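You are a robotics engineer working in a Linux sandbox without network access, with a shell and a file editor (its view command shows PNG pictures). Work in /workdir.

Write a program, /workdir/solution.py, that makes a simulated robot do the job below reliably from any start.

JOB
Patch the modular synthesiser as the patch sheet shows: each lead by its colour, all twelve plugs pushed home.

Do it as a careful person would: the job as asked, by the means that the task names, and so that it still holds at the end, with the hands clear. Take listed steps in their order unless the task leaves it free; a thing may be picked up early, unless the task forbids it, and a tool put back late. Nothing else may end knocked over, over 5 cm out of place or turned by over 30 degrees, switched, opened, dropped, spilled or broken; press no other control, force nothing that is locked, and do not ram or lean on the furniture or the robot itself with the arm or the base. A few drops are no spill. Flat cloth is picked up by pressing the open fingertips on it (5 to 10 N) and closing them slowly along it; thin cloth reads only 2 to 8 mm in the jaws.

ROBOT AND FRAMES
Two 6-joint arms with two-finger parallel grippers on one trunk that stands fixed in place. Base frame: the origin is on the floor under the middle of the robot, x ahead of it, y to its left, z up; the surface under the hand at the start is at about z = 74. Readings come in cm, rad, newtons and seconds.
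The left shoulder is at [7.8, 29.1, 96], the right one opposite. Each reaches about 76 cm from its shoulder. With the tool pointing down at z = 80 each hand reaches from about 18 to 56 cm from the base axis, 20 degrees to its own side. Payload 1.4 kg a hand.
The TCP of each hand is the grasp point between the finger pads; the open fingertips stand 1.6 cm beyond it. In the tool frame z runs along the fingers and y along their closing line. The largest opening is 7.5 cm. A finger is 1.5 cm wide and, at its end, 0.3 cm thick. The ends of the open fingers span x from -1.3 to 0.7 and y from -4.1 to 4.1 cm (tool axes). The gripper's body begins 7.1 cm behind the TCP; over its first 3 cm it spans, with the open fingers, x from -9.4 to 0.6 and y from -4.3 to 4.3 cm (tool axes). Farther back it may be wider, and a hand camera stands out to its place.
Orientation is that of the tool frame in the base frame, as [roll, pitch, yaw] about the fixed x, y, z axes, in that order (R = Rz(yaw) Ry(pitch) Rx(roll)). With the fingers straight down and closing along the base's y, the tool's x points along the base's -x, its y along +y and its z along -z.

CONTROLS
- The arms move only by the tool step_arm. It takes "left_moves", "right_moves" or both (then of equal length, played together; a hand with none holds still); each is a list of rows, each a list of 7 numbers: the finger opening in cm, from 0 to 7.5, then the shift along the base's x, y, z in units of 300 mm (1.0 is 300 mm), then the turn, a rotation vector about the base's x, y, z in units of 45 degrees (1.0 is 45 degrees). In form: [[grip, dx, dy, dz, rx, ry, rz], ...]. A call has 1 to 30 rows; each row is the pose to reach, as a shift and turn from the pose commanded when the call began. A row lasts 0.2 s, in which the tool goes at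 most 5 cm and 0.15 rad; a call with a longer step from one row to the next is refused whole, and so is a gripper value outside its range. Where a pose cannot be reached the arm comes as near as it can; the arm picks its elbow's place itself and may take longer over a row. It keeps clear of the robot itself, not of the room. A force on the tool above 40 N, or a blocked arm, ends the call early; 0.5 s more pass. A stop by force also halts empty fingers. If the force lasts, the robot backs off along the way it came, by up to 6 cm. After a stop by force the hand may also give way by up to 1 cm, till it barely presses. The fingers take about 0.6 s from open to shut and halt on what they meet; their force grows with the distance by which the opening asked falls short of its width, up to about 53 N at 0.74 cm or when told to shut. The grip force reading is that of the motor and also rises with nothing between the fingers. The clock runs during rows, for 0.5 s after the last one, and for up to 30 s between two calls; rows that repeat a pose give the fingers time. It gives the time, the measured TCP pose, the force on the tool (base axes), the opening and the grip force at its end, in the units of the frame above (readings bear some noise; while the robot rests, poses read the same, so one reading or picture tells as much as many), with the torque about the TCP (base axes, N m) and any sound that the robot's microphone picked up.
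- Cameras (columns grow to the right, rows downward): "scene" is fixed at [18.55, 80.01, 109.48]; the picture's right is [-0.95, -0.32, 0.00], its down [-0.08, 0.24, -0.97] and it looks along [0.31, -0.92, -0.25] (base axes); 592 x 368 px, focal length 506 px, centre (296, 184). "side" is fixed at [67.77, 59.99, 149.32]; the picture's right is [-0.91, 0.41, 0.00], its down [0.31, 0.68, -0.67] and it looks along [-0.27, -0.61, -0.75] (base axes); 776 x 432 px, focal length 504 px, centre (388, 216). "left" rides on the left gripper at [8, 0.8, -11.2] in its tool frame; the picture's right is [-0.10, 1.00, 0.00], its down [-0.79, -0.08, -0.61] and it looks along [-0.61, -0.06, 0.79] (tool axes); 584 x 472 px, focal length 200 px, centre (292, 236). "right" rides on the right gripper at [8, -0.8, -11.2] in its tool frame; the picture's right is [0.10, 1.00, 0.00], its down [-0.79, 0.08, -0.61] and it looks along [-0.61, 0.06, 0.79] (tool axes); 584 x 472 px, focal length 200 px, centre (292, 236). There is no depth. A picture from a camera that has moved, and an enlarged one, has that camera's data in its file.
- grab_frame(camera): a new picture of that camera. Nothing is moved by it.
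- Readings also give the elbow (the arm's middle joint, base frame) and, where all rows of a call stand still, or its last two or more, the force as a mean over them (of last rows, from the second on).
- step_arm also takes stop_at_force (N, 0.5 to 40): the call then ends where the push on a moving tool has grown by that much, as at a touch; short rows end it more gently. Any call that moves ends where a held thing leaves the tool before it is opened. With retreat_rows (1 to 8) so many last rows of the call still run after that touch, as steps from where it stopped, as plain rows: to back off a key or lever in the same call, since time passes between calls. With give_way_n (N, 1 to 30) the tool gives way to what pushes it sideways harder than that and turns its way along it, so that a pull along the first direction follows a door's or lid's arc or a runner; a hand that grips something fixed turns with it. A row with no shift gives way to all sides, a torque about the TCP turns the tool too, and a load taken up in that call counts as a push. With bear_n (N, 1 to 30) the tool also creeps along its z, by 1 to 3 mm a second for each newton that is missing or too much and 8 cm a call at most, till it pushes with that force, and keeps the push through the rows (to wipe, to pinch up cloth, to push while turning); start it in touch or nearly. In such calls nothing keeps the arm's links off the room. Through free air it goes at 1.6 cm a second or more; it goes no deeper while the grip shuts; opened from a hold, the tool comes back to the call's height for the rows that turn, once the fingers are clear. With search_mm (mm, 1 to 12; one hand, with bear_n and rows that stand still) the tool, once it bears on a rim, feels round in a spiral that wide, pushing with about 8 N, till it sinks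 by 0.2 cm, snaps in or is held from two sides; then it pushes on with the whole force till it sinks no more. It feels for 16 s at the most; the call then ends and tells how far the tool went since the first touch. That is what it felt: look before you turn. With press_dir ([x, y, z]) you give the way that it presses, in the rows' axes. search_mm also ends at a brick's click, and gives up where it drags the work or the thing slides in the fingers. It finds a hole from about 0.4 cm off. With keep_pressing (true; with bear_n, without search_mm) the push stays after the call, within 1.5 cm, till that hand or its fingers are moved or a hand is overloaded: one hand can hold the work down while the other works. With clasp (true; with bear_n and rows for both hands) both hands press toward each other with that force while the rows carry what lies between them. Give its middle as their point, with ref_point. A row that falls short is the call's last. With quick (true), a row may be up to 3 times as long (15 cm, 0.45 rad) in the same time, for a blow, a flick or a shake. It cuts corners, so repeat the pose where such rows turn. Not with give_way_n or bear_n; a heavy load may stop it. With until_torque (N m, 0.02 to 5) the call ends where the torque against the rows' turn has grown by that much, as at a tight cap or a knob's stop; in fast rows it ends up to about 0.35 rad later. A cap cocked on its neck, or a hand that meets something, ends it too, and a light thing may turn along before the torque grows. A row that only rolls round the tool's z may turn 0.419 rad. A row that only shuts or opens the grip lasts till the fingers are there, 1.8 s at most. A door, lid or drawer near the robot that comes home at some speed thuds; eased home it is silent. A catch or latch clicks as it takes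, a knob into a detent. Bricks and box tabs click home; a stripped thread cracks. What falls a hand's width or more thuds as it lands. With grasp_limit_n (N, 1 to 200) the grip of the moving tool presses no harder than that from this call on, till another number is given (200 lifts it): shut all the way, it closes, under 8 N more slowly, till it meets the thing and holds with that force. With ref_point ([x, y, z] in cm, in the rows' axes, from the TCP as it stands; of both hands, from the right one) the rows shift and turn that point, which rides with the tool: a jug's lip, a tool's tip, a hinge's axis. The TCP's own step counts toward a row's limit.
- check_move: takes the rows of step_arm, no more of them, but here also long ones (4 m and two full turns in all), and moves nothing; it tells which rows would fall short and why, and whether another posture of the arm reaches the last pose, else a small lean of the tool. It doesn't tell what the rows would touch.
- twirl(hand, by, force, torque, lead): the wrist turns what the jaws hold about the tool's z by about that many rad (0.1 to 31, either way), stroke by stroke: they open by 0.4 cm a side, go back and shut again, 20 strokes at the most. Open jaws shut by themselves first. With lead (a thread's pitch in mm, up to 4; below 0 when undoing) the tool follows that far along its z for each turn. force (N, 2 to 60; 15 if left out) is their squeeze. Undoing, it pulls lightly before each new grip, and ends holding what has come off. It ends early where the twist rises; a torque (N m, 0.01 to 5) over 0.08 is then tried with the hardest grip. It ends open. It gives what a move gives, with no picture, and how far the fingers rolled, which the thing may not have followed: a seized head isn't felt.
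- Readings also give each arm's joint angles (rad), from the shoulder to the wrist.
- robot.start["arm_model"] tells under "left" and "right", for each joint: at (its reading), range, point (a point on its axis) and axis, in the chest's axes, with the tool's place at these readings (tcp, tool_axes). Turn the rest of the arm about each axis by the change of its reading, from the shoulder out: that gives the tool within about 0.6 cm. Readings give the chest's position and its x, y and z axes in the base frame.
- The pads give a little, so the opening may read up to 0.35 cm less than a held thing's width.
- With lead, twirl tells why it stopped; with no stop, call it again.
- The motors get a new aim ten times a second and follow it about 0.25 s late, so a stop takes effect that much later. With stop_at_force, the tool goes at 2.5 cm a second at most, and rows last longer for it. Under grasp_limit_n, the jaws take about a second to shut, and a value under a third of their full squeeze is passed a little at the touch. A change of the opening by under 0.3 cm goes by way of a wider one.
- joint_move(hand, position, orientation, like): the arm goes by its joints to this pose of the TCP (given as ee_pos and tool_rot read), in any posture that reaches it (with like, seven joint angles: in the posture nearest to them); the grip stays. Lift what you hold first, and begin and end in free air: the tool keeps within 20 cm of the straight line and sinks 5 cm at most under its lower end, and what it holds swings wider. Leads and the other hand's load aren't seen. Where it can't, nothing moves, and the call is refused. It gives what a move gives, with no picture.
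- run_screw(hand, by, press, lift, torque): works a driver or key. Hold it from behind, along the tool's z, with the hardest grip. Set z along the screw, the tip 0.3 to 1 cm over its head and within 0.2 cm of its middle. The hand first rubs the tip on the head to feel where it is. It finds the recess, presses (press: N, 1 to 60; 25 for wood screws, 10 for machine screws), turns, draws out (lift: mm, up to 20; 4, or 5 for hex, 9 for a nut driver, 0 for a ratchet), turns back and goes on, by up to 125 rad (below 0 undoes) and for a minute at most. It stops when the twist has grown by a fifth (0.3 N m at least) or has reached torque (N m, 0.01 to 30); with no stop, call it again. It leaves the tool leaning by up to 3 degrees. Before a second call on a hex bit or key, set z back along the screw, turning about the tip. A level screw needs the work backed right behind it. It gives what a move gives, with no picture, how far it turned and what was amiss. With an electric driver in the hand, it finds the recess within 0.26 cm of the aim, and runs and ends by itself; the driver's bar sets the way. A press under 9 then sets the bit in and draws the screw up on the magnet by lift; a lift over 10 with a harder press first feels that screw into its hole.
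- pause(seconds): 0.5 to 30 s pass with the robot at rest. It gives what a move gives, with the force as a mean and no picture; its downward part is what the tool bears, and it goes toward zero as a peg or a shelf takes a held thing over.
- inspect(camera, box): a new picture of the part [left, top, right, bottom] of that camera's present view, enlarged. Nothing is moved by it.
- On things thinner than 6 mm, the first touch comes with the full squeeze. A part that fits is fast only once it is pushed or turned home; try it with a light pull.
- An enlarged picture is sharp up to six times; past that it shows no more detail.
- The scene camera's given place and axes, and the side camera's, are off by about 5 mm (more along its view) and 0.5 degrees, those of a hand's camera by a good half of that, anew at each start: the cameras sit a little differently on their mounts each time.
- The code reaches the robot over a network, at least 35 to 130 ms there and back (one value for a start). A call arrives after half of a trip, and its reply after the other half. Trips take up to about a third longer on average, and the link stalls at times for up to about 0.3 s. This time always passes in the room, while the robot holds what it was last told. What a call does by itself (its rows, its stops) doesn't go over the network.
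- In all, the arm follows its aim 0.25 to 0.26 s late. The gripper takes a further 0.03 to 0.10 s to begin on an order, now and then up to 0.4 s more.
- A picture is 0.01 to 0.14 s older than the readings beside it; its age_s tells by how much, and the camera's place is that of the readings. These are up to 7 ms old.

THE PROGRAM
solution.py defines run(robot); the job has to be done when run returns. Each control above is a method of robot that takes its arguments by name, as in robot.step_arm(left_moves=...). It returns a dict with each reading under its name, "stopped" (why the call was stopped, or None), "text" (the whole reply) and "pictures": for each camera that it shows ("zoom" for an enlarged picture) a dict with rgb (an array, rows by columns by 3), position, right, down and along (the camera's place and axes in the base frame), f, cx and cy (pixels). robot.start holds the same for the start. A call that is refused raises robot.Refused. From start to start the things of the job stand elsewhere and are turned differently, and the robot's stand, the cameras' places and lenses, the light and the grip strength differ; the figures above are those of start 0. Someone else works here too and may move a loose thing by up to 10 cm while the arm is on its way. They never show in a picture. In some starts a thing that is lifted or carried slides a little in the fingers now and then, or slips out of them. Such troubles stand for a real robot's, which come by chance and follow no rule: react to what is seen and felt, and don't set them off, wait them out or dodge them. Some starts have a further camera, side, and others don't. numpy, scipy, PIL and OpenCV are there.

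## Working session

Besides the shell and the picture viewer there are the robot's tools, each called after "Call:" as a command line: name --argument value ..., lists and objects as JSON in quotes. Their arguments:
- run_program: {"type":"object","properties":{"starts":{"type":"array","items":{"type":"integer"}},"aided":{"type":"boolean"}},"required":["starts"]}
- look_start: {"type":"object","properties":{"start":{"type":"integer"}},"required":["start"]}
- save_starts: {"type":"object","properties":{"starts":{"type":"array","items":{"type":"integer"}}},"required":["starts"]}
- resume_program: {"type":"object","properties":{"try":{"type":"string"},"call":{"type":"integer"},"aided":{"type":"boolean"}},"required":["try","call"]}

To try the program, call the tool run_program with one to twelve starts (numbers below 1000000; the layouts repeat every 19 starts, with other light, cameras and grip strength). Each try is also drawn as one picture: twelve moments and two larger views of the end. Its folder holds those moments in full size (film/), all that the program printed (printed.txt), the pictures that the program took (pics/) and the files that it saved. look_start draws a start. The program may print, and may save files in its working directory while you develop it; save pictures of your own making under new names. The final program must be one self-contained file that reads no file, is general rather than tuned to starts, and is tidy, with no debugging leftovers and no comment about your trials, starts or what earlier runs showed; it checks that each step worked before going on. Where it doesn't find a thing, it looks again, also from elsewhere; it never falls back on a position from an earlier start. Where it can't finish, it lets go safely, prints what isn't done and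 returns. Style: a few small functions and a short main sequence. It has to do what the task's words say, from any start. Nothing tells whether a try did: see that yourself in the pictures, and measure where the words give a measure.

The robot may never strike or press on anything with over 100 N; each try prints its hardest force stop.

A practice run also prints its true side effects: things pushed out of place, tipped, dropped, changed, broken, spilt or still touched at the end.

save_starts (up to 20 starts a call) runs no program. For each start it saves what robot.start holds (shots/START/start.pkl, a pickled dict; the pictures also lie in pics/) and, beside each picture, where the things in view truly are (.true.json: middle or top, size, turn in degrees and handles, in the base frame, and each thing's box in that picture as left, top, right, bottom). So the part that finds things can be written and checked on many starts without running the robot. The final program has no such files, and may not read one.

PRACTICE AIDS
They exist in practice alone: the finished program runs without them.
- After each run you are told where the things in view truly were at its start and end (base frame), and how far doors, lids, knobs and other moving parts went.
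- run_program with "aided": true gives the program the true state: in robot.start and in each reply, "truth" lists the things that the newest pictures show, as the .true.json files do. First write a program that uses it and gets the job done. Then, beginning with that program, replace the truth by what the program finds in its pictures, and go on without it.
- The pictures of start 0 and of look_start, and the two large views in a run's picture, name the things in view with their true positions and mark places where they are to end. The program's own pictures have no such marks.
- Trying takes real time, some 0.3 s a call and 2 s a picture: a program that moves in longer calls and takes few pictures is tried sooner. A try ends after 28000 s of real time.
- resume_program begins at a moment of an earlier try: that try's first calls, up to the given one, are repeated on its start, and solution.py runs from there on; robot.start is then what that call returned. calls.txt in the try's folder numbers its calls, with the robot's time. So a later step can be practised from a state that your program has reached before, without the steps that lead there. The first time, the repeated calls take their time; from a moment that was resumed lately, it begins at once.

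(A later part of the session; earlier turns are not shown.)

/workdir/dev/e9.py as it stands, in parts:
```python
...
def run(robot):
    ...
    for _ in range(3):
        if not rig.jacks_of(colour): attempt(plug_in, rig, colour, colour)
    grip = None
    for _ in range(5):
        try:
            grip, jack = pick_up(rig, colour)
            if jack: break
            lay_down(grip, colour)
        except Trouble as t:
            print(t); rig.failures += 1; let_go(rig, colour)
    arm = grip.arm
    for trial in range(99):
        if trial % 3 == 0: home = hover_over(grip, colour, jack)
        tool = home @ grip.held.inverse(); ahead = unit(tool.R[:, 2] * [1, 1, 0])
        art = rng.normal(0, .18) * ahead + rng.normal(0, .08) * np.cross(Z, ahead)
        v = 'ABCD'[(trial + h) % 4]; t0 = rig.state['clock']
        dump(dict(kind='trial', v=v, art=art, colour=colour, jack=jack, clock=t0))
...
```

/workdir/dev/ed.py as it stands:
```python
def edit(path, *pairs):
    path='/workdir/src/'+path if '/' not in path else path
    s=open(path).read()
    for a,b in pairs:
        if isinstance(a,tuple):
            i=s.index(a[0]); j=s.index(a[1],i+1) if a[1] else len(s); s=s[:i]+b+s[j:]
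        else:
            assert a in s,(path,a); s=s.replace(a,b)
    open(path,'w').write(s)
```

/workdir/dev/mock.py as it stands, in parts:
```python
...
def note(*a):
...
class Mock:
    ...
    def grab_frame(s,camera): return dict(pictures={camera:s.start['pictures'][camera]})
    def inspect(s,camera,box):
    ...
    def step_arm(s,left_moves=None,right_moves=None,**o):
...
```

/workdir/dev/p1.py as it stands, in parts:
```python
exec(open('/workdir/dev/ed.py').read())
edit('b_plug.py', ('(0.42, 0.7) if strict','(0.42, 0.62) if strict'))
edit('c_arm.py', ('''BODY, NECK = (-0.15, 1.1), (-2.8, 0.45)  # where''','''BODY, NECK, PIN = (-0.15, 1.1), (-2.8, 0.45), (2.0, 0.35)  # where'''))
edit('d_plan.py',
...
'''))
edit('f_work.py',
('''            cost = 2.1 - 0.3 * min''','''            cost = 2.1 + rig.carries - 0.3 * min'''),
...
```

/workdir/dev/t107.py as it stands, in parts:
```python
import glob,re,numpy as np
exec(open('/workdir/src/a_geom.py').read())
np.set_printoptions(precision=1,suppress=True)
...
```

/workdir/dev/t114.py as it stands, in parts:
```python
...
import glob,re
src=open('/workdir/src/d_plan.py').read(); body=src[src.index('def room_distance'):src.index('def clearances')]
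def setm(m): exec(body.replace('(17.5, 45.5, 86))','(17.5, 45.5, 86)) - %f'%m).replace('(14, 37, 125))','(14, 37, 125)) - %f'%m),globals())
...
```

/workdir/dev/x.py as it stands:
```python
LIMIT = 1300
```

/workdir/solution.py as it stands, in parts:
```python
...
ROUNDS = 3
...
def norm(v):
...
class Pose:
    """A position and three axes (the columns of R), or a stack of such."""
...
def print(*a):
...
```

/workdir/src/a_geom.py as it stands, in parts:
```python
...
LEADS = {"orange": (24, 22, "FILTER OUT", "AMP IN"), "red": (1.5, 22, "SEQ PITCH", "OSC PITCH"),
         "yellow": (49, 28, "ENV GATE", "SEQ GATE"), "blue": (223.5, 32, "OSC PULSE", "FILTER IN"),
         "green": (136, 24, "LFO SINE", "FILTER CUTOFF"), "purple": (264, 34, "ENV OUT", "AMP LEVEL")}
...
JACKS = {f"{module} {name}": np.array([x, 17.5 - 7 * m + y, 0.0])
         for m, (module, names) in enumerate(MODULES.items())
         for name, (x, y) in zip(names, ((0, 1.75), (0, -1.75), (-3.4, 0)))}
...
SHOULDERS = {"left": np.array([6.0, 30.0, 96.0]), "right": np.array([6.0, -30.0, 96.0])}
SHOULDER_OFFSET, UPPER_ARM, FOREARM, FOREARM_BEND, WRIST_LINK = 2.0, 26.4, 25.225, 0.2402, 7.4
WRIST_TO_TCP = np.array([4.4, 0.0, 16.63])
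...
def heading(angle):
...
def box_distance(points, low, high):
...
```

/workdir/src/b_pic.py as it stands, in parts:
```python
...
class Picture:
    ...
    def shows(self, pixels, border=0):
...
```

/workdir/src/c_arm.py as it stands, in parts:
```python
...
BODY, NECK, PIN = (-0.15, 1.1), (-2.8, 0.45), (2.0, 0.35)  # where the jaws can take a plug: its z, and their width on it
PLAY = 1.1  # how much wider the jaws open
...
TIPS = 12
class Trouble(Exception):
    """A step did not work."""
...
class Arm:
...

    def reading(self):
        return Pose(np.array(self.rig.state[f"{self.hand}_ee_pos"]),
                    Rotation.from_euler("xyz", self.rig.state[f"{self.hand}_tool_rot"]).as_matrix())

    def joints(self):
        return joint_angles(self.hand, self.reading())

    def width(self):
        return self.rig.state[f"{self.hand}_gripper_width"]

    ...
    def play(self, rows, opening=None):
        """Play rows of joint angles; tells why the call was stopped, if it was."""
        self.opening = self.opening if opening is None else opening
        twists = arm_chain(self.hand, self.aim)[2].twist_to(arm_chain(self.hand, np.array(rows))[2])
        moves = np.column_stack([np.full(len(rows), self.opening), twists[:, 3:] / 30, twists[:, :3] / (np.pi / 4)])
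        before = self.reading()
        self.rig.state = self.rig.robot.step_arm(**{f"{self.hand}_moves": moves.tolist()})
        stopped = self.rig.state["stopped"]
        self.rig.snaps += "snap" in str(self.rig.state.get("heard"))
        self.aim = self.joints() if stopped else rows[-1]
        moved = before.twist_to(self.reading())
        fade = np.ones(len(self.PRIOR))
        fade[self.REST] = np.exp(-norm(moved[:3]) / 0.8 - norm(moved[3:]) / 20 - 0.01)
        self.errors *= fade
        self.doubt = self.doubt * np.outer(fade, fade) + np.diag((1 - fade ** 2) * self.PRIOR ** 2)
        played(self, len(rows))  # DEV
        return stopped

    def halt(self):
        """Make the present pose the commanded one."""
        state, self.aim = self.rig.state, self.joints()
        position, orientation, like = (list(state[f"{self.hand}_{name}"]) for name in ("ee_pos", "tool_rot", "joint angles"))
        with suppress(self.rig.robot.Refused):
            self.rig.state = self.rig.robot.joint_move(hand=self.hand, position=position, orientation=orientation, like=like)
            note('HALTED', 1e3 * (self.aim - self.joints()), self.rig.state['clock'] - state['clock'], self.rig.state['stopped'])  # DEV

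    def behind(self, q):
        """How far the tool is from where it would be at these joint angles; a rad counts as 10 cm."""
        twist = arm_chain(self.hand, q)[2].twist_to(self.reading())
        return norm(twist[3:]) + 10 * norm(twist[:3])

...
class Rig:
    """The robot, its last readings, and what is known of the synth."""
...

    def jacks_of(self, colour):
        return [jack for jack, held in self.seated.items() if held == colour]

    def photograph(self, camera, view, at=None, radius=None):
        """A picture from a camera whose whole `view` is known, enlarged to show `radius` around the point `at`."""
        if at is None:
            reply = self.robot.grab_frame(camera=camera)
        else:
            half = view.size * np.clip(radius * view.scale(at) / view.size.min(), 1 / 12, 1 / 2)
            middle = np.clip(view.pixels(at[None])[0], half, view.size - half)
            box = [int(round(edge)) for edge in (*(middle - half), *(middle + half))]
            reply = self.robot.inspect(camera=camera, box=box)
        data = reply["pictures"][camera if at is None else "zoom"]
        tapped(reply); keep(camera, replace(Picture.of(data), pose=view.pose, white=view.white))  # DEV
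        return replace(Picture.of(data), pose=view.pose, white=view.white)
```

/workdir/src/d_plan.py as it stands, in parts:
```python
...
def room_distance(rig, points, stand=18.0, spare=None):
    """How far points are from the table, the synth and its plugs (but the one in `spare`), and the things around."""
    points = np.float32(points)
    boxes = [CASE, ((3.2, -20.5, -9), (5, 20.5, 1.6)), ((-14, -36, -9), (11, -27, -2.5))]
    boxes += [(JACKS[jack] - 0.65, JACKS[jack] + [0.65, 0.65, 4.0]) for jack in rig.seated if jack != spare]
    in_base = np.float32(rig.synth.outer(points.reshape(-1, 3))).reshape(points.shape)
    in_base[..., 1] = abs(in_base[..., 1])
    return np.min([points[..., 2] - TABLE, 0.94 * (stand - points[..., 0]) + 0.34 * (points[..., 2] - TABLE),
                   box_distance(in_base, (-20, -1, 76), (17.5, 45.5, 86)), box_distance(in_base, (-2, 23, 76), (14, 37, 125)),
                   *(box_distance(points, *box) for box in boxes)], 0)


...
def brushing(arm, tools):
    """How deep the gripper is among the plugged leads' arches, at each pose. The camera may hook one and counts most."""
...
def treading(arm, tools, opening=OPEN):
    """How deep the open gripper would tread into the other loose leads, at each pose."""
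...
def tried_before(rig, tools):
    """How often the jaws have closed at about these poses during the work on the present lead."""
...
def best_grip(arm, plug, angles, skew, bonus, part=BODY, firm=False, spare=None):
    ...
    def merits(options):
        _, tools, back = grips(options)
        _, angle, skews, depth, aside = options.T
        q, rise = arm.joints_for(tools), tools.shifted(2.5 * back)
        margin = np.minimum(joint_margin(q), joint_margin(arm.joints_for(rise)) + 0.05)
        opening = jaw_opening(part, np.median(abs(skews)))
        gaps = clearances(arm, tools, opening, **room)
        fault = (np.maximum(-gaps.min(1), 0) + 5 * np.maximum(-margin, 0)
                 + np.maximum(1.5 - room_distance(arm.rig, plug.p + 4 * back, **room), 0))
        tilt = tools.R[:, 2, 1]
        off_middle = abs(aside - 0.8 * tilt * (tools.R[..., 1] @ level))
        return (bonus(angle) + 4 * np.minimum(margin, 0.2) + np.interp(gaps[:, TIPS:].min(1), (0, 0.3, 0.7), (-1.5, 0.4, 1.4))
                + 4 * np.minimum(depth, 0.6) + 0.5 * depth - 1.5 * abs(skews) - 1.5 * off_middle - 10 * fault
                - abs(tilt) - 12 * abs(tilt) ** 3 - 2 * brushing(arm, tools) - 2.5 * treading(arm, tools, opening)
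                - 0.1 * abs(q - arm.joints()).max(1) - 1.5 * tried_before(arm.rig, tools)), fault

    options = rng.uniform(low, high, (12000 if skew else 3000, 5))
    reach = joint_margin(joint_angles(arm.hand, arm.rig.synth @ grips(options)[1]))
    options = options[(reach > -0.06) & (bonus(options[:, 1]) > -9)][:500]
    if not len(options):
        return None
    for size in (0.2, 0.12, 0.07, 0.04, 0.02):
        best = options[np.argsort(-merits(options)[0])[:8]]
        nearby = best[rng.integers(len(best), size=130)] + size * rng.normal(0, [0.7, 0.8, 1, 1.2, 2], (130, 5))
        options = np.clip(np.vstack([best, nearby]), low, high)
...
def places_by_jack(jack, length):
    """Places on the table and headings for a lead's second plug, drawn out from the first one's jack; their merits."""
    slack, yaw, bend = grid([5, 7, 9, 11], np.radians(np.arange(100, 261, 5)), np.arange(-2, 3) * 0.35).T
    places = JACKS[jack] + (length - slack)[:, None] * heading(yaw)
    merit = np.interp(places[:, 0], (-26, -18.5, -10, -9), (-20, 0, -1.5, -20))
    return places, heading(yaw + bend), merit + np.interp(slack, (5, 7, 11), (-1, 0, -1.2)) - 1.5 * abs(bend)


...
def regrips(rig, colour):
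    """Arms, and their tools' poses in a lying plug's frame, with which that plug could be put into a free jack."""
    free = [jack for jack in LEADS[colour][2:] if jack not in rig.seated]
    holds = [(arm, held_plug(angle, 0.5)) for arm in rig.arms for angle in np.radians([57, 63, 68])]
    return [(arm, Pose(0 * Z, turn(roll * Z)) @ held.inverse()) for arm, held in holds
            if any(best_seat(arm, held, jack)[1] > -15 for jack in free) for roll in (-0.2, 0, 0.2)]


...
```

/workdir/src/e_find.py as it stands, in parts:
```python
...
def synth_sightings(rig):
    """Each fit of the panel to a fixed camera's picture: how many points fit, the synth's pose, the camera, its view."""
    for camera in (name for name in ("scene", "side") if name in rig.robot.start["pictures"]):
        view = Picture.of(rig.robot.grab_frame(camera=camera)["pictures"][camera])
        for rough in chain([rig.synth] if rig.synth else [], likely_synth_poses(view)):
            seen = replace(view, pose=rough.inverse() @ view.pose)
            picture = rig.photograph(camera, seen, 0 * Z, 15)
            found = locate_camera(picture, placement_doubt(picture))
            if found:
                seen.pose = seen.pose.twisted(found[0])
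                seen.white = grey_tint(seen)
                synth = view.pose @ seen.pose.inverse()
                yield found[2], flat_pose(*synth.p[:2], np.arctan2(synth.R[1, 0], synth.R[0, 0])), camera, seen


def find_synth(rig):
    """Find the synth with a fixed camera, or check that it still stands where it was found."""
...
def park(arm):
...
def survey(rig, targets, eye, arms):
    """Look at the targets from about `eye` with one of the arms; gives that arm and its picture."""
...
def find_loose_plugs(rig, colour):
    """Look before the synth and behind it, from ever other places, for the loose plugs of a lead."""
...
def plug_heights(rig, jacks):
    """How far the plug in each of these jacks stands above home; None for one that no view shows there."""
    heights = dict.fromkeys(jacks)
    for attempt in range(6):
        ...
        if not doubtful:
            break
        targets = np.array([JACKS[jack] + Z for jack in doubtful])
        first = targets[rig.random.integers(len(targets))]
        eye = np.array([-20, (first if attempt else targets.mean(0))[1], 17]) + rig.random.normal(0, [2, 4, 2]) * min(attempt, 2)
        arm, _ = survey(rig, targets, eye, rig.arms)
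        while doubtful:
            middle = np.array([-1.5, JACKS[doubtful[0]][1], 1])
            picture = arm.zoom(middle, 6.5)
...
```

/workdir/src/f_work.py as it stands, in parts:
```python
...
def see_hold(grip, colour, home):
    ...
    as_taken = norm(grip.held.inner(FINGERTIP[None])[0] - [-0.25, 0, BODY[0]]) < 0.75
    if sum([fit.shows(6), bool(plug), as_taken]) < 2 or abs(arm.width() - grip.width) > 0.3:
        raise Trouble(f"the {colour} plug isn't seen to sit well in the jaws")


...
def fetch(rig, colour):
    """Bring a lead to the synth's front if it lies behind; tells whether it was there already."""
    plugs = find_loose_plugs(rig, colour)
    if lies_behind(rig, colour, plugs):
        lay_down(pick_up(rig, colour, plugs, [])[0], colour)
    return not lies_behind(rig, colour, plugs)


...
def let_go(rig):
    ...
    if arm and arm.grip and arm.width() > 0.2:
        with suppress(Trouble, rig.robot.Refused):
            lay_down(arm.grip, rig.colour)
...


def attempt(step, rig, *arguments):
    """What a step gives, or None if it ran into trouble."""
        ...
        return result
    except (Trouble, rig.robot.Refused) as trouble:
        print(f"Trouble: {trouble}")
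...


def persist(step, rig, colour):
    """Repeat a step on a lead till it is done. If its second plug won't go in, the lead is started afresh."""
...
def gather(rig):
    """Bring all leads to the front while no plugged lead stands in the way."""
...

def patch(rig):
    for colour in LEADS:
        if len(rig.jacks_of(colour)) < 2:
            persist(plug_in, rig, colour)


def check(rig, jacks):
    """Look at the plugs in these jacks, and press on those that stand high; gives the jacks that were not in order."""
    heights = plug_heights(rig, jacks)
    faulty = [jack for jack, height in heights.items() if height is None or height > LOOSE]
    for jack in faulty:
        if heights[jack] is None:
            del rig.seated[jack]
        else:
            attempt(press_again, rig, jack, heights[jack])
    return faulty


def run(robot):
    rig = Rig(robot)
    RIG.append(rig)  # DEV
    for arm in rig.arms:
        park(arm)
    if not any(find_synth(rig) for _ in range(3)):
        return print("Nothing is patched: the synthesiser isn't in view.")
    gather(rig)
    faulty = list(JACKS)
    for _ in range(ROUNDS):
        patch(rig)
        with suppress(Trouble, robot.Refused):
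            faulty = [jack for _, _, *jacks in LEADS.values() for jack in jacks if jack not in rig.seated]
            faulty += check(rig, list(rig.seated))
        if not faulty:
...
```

```bash
cd /workdir; cat > /tmp/e.py <<'EOF'
exec(open('/workdir/dev/ed.py').read())
edit('d_plan.py',
 ("""                   box_distance(in_base, (-20, -1, 76), (17.5, 45.5, 86)), box_distance(in_base, (-2, 23, 76), (14, 37, 125)),
""", """                   *(box_distance(in_base, *box) - 1.5 for box in TRUNK),
"""),
 ("""    places = JACKS[jack] + (length - slack)[:, None] * heading(yaw)
    merit = np.interp(places[:, 0], (-26, -18.5, -10, -9), (-20, 0, -1.5, -20))
""", """    places, sprung = (JACKS[jack] + reach * heading(yaw) for reach in (length - slack[:, None], length - 3))
    merit = np.interp(places[:, 0], (-26, -18.5, -10, -9), (-20, 0, -1.5, -20)) + 0.6 * np.minimum(sprung[:, 0] + 21, 0)
"""),
 ("(bonus(angle) + 4 * np.minimum(margin, 0.2) + np.interp", "(bonus(angle) + np.interp(margin, (0, 0.06, 0.2), (-0.8, 0.25, 0.8)) + np.interp"))
edit('a_geom.py', ("""SHOULDER_OFFSET, UPPER""", """TRUNK = ((-20, -1, 76), (17.5, 45.5, 86)), ((-2, 23, 76), (14, 37, 125))  # two boxes; its right half mirrors them
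SHOULDER_OFFSET, UPPER"""))
edit('f_work.py',
 ("sum([fit.shows(6), bool(plug), as_taken])", "sum([fit.shows(6), fit.shows(14), bool(plug), as_taken])"),
 ('''    plugs = find_loose_plugs(rig, colour)
    free = [jack for jack in LEADS[colour][2:] if jack not in rig.seated]
''', '''    free = [jack for jack in LEADS[colour][2:] if jack not in rig.seated]
    if not free:
        return True
    plugs = find_loose_plugs(rig, colour)
'''),
 ("""        if len(rig.jacks_of(colour)) < 2:
            persist(plug_in, rig, colour)""", """        persist(plug_in, rig, colour)"""))
EOF
python3 /tmp/e.py; cat src/b_pic.py | awk 'length>122' ; cat src/[a-y]_*.py | grep -v "# DEV" | awk 'length>124' | cut -c1-170
```

```text
    note('panel', int(fitting[circles].sum()), int(circles.sum()), int(fitting[~circles].sum()), int((~circles).sum()), 'doubt %.1f' % doubt, np.degrees(twist[:3]), twist[3:])  # DEV
    spheres = [(x, side * (gap / 2 + 0.3), 1.6, radius) for gap, radius in ((min(opening - PLAY, BODY[1]), 0), (opening, -0.3))
        position, orientation, like = (list(state[f"{self.hand}_{name}"]) for name in ("ee_pos", "tool_rot", "joint angles"))
            self.rig.state = self.rig.robot.joint_move(hand=self.hand, position=position, orientation=orientation, like=like)
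        return (bonus(angle) + np.interp(margin, (0, 0.06, 0.2), (-0.8, 0.25, 0.8)) + np.interp(gaps[:, TIPS:].min(1), (0, 0.3, 0.7), (-1.5, 0.4, 1.4))
    best = np.argmax(6 * shown - 0.25 * norm(shifts - shifts[0]) + 3 * np.minimum(gaps, 1.5) + 20 * np.minimum(margin, 0.01))
        eye = np.array([2 if behind else -16, targets[:, 1].mean(), 26]) + rig.random.normal(0, [2, 5, 1]) * min(rig.failures + attempt // 2, 2)
        eye = np.array([-20, (first if attempt else targets.mean(0))[1], 17]) + rig.random.normal(0, [2, 4, 2]) * min(attempt, 2)
```

```bash
cd /workdir; cat src/b_pic.py
```

```text
# ---------------------------------------------------------------- pictures

@dataclass
class Picture:
    rgb: np.ndarray
    pose: Pose
    f: float
    centre: np.ndarray
    white: np.ndarray = 1.0

    @staticmethod
    def of(data):
        axes = Rotation.from_matrix(np.stack([data["right"], data["down"], data["along"]], 1)).as_matrix()
        return Picture(np.asarray(data["rgb"]), Pose(np.array(data["position"], float), axes), data["f"],
                       np.array([data["cx"], data["cy"]]))

    @property
    def size(self):
        return np.array(self.rgb.shape[1::-1])

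    def pixels(self, points, pose=None):
        seen = (pose or self.pose).inner(points)
        return np.where(seen[..., 2:] > 1, self.centre + self.f * seen[..., :2] / np.maximum(seen[..., 2:], 1), -1e4)

    def rays(self, pixels):
        """The ways from the camera through pixels, each 1 cm deep."""
        return np.concatenate([(pixels - self.centre) / self.f, 1 + 0 * pixels[..., :1]], -1) @ self.pose.R.T

    def scale(self, point):
        """Pixels per cm at a point."""
        return self.f / dot(point - self.pose.p, self.pose.R[:, 2])

    def shows(self, pixels, border=0):
        return ((pixels > border) & (pixels < self.size - border)).all(-1)

    def normals(self, points, tangents, outward):
        """The picture's unit normals to edges that run along `tangents`, on the side of `outward`."""
        here = self.pixels(points)
        normal = unit((self.pixels(points + 0.01 * tangents) - here)[:, ::-1] * [1, -1])
        return normal * np.sign(dot(self.pixels(points + 0.01 * outward) - here, normal))[:, None]


def sample(image, pixels):
    grid = (pixels.reshape(-1, pixels.shape[-2], 2) - 0.5).astype(np.float32)
    return cv2.remap(image, grid, None, cv2.INTER_LINEAR).reshape(pixels.shape[:-1] + image.shape[2:])


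def blur(image, sigma):
    return cv2.GaussianBlur(image, (0, 0), sigma)


def nearest_edge(image, pixels, normals, reach, mask=None):
    """Along each normal, the place of the nearest strong rise of a grey image, and the rise there.

    With a mask, the image is in colour, and any change of it counts where the mask rises.
    """
    steps = np.arange(-reach - 1, reach + 1.1, 0.5)
    places = pixels[:, None] + steps[:, None] * normals[:, None]
    profile = sample(image, places)
    rise, steps, places = profile[:, 2:] - profile[:, :-2], steps[1:-1], places[:, 1:-1]
    if mask is not None:
        inside, outside = (sample(mask, places + gap * normals[:, None]) for gap in (3, -3))
        rise = norm(rise) * np.clip(3 * (inside - outside), 0, 1)
    best = np.clip(np.argmax(rise * np.exp(-0.22 * (steps / reach) ** 2), 1), 1, len(steps) - 2)
    before, peak, after = (rise[np.arange(len(best)), best + k] for k in (-1, 0, 1))
    is_peak = (peak >= before) & (peak >= after)
    offset = steps[best] + is_peak * 0.25 * (before - after) / np.minimum(before - 2 * peak + after, -1e-6)
    return pixels + offset[:, None] * normals, np.maximum(peak, 0) * is_peak


def robust_fit(errors, x, prior, weights, tolerance):
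    """Minimise errors(x), in pixels, with a Gaussian prior about 0; gives x, its covariance and the errors."""
    for _ in range(4):
        e = errors(x + np.vstack([0 * x, 1e-4 * np.eye(len(x))]))
        slope, e = (e[1:] - e[0]).T / 1e-4, e[0]
        w = 4 * weights / (1 + (e / tolerance) ** 2)
        covariance = np.linalg.inv(slope.T @ (slope * w[:, None]) + np.linalg.inv(prior))
        x = x - covariance @ (slope.T @ (w * e) + np.linalg.solve(prior, x))
    return x, covariance, e


def random_search(score, prior, blurs):
    """The offset with the best score(offsets, blur), sought among ever closer samples of a Gaussian prior."""
    rng, x, spread = np.random.default_rng(0), np.zeros(len(prior)), prior
    for k, sigma in enumerate(blurs):
        samples = rng.multivariate_normal(x, spread, 500 if k else 2000)
        best = samples[np.argsort(-score(samples, sigma))[:25]]
        x = best[:8 if k else 1].mean(0)
        spread = 0.7 * (best - x).T @ (best - x) / len(best) + 0.2 * spread
    return x


# ---------------------------------------------------------------- seeing the panel

def panel_edges():
    """Points on the panel's edges, the direction to the brighter side of each, and its weight (1 for printed circles)."""
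    edges = []

    def circle(x, y, radius, sign, count):
        edges.extend([*(np.array([x, y, 0]) + radius * e), *(sign * e), 1.0]
                     for e in heading(np.arange(count) * 2 * np.pi / count))

    for m in range(len(MODULES)):
        y, sign = 17.5 - 7 * m, -1 if m in DARK_MODULES else 1
        for x, dy in ((0, 1.75), (0, -1.75), (-3.4, 0)):
            circle(x, y + dy, 0.22, 1, 8)
            circle(x, y + dy, 0.53, sign, 12)
        for x, dy in ((7.5, 2.71), (7.5, -2.71), (-5.085, 2.71), (-5.085, -2.71)):
            circle(x, y + dy, 0.225, sign, 6)
        if sign > 0:
            edges.extend([PANEL_FRONT, y + dy, 0, *X, 0.7] for dy in np.arange(-3, 3.1, 0.5))
            edges.extend([PANEL_REAR, y + dy, 0, *-X, 0.2] for dy in np.arange(-3, 3.1, 0.5))
    for y, sign in ((14, -1), (0, 1), (-7, -1), (-21, 1)):
        edges.extend([x, y, 0, *(sign * Y), 0.7] for x in np.arange(-5.2, 7.8, 0.4))
    edges = np.array(edges)
    return edges[:, :3], edges[:, 3:6], edges[:, 6]


def locate_camera(picture, prior, blind=None):
    """The twist that makes the panel's edges fit a picture, its covariance, and how many points fit; or None."""
    points, brighter, weights = panel_edges()
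    keep = picture.shows(picture.pixels(points), 4)
    if blind is not None:
        keep &= sample(blind, picture.pixels(points)) == 0
    if keep.sum() < 60:
        return None
    points, brighter, weights = points[keep], brighter[keep], weights[keep]
    normals = picture.normals(points, np.cross(brighter, Z), brighter)
    grey = np.log(picture.rgb.astype(np.float32).mean(2) + 25)

    def pixels(twists):
        return picture.pixels(points, picture.pose.twisted(twists))

    def score(twists, sigma):
        slope = np.dstack(np.gradient(blur(grey, sigma))[::-1]) * np.float32(2.5 * sigma)
        return dot(sample(slope / (norm(slope)[..., None] + 0.25), pixels(twists)), normals) @ weights

    doubt = np.median(pixels(np.random.default_rng(0).multivariate_normal(np.zeros(6), prior, 30)).std(0))
    twist = random_search(score, prior, np.geomspace(max(1.5, doubt / 5), 1.2, 9 if doubt > 6 else 4))
    smooth = blur(grey, 0.8)
    for reach in (5, 3, 2, 2):
        found, rise = nearest_edge(smooth, pixels(twist), normals, reach)
        usable = (rise > 0.03) & picture.shows(found, 4)
        twist, covariance, errors = robust_fit(lambda t: dot(pixels(t) - found, normals), twist, 4 * prior,
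                                               usable * weights * np.minimum(rise / 0.1, 1), reach / 4)
    fitting = usable & (abs(errors) < 0.8)
    circles = weights == 1
    note('panel', int(fitting[circles].sum()), int(circles.sum()), int(fitting[~circles].sum()), int((~circles).sum()), 'doubt %.1f' % doubt, np.degrees(twist[:3]), twist[3:])  # DEV
    count = fitting[circles].sum()
    return (twist, covariance, count) if count >= max(30, 0.25 * circles.sum()) else None


def flat_pose(x, y, yaw):
    return Pose(np.stack([x, y, 0 * x + TABLE_HEIGHT - TABLE], -1), turn(np.multiply.outer(yaw, Z)))


def likely_synth_poses(picture):
    """The poses in the base frame at which the picture best matches the modules' pattern of dark and light.

    As the pattern repeats after three modules, each is followed by the poses that far to its sides.
    """
    points = grid([-5, -2, 1.5, 7.3], np.arange(-20.1, 21, 1.75), [0])
    pattern = np.where(np.isin((21 - points[:, 1]) // 7, DARK_MODULES), -1.0, 1.0)
    pattern = unit(pattern - pattern.mean())
    grey = blur(np.log(picture.rgb.astype(np.float32).mean(2) + 25), 1.0)

    def match(places):
        seen = sample(grey, picture.pixels(flat_pose(*places.T).outer(points)))
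        seen -= seen.mean(1, keepdims=True)
        return seen @ pattern / (norm(seen) + 1)

    places = grid(np.arange(25, 80, 2), np.arange(-60, 60, 2), np.arange(-1.6, 1.6, 0.08))
    scores = np.concatenate([match(part) for part in np.array_split(places, 20)])
    for _ in range(3):
        rough = places[np.argmax(scores)]
        scores[norm((places - rough) / [6, 6, 0.3]) < 1] = -1
        pose = flat_pose(*rough + random_search(lambda by, _: match(rough + by), np.diag([1, 1, 0.04]) ** 2, range(4)))
        yield from (pose.shifted(aside * pose.R[:, 1]) for aside in (0, 21, -21))


def placement_doubt(picture):
    """The covariance of a picture's twist while the synth's pose is known only roughly."""
    lever = np.eye(6)
    lever[3:, :3] = np.cross(np.eye(3), picture.pose.p).T
    return lever @ np.diag([0.008, 0.008, 0.02, 0.6, 0.8, 0.6]) ** 2 @ lever.T


def grey_tint(picture):
    """The tint with which the picture shows the grey table and the panel."""
    points = grid(np.arange(-21, 8), np.arange(-21, 22), [0])
    points[points[:, 0] < -6, 2] = TABLE
    pixels = picture.pixels(points)
    colours = sample(picture.rgb, pixels[picture.shows(pixels)]) + 1.0
    colours = colours[colours.min(1) >= np.median(colours.min(1))]
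    return np.median(colours / colours.mean(1, keepdims=True), 0)
```

```bash
cd /workdir; for f in runs/02[135]_start*/notes.txt; do n=$(grep SYNTH $f | sed 's/.*SYNTH [0-9]* //' | sort -u | wc -l); [ $n -gt 1 ] && echo $f && grep SYNTH $f | cut -c1-90 | uniq -f3; done; cat > /tmp/e.py <<'EOF'
exec(open('/workdir/dev/ed.py').read())
edit('c_arm.py',
 ("""    spheres = [(x, side * (gap / 2 + 0.3), 1.6, radius) for gap, radius in ((min(opening - PLAY, BODY[1]), 0), (opening, -0.3))
               for x in (-0.45, 0.7) for side in (1, -1)]
""", """    jaws = (min(opening - PLAY, BODY[1]), 0), (opening, -0.3)
    spheres = [(x, side * (gap / 2 + 0.3), 1.6, radius) for gap, radius in jaws for x in (-0.45, 0.7) for side in (1, -1)]
"""),
 (("        state, self.aim = self.rig.state, self.joints()", "    def behind"), '''        self.aim = self.joints()
        at, axes, angles = (list(self.read(name)) for name in ("ee_pos", "tool_rot", "joint angles"))
        with suppress(Trouble):
            self.rig.state = self.rig.call("joint_move", hand=self.hand, position=at, orientation=axes, like=angles)
            note('HALTED', 1e3 * (self.aim - self.joints()), self.rig.state['stopped'])  # DEV

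'''),
 (("    def reading(self):", "    def joints(self)"), '''    def read(self, name):
        return self.rig.state[f"{self.hand}_{name}"]

    def reading(self):
        return Pose(np.array(self.read("ee_pos")), Rotation.from_euler("xyz", self.read("tool_rot")).as_matrix())

'''),
 ('''        return self.rig.state[f"{self.hand}_gripper_width"]''', '''        return self.read("gripper_width")'''),
 ('''self.rig.robot.step_arm(**{''', '''self.rig.call("step_arm", **{'''),
 ('''    def jacks_of(self, colour):''', '''    def call(self, control, **arguments):
        try:
            return getattr(self.robot, control)(**arguments)
        except self.robot.Refused as refusal:
            raise Trouble(f"{control} was refused: {refusal}") from refusal

    def jacks_of(self, colour):'''),
 ('self.robot.grab_frame(camera=camera)', 'self.call("grab_frame", camera=camera)'),
 ('self.robot.inspect(camera=camera, box=box)', 'self.call("inspect", camera=camera, box=box)'))
edit('d_plan.py',
 (("        return (bonus(angle) + np.interp(margin", "    options = rng.uniform"), '''        merit = (bonus(angle) + np.interp(margin, (0, 0.06, 0.2), (-0.8, 0.25, 0.8)) + 4 * np.minimum(depth, 0.6)
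                 + 0.5 * depth + np.interp(gaps[:, TIPS:].min(1), (0, 0.3, 0.7), (-1.5, 0.4, 1.4)))
        awkward = 1.5 * (abs(skews) + off_middle) + abs(tilt) + 12 * abs(tilt) ** 3 + 0.1 * abs(q - arm.joints()).max(1)
        risky = 2 * brushing(arm, tools) + 2.5 * treading(arm, tools, opening) + 1.5 * tried_before(arm.rig, tools)
        return merit - awkward - risky - 10 * fault, fault

'''),
 ("""    best = np.argmax(6 * shown - 0.25 * norm(shifts - shifts[0]) + 3 * np.minimum(gaps, 1.5) + 20 * np.minimum(margin, 0.01))
""", """    merit = 6 * shown - 0.25 * norm(shifts - shifts[0]) + 3 * np.minimum(gaps, 1.5) + 20 * np.minimum(margin, 0.01)
    best = np.argmax(merit)
"""))
edit('e_find.py',
 ("""        eye = np.array([2 if behind else -16, targets[:, 1].mean(), 26]) + rig.random.normal(0, [2, 5, 1]) * min(rig.failures + attempt // 2, 2)
        arm, picture = survey(rig, targets, eye, rig.arms)
""", """        aside = rig.random.normal(0, [2, 5, 1]) * min(rig.failures + attempt // 2, 2)
        arm, picture = survey(rig, targets, aside + [2 if behind else -16, targets[:, 1].mean(), 26], rig.arms)
"""),
 ("""        first = targets[rig.random.integers(len(targets))]
        eye = np.array([-20, (first if attempt else targets.mean(0))[1], 17]) + rig.random.normal(0, [2, 4, 2]) * min(attempt, 2)
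        arm, _ = survey(rig, targets, eye, rig.arms)
""", """        across = rig.random.choice(targets[:, 1]) if attempt else targets[:, 1].mean()
        aside = rig.random.normal(0, [2, 4, 2]) * min(attempt, 2)
        arm, _ = survey(rig, targets, aside + [-20, across, 17], rig.arms)
"""),
 ('rig.robot.grab_frame(camera=camera)', 'rig.call("grab_frame", camera=camera)'))
edit('f_work.py',
 ("suppress(Trouble, rig.robot.Refused)", "suppress(Trouble)"), ("except (Trouble, rig.robot.Refused) as", "except Trouble as"),
 (("def patch(rig):", "def check("), ""),
 (("def run(robot):", None), '''def patch(rig):
    """Plug in all leads and check them; gives the jacks that were not in order."""
    for colour in LEADS:
        persist(plug_in, rig, colour)
    empty = [jack for _, _, *jacks in LEADS.values() for jack in jacks if jack not in rig.seated]
    faulty = attempt(check, rig, list(rig.seated))
    return empty + (list(rig.seated) if faulty is None else faulty)


def withdraw(arm):
    for _ in range(3):
        with suppress(Trouble):
            return park(arm)


def run(robot):
    rig = Rig(robot)
    RIG.append(rig)  # DEV
    for arm in rig.arms:
        withdraw(arm)
    if not any(find_synth(rig) for _ in range(3)):
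        print("Nothing is patched: the synthesiser isn't in view.")
        return
    gather(rig)
    for _ in range(ROUNDS):
        faulty = patch(rig)
        if not faulty:
            break
    if rig.busy:
        withdraw(rig.busy)
    print("Not sure to be home: " + ", ".join(faulty) if faulty else "All twelve plugs are home.")
'''))
EOF
python3 /tmp/e.py; cat > dev/final.sh <<'EOF'
#!/bin/bash
cd /workdir; cat src/[a-y]_*.py | grep -v "# DEV$" > solution.py; python3 -m py_compile solution.py; python3 dev/undef.py solution.py; awk 'length>124' solution.py; wc solution.py
EOF
bash dev/final.sh; bash dev/b.sh dev/x.py; (python3 dev/mock.py 7 2>&1 | grep -v COLLISION | tail -8) & (python3 dev/mock.py 11 2>&1 | grep -v COLLISION | tail -8); wait
```

```text
runs/021_start108/notes.txt
   7.3 SYNTH [66.09 19.22 79.  ] 48.659267679000294
 917.3 SYNTH [65.74 18.75 79.  ] 48.279678730525696
undefined set() unused {'_', '__matmul__', 'run', '__init__', '__getitem__'}
 1722 10849 84002 solution.py
#### layout 7
550 All twelve plugs are home.
cpu 34 clock 550
#### layout 11
584 All twelve plugs are home.
cpu 38 clock 584
```

```bash
cd /workdir; bash dev/final.sh; rm -rf old/src_026; cp -r src old/src_026; cp solution.py old/final_026.py
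```

```text
undefined set() unused {'run', '__getitem__', '__matmul__', '__init__', '_'}
 1722 10849 84002 solution.py
```

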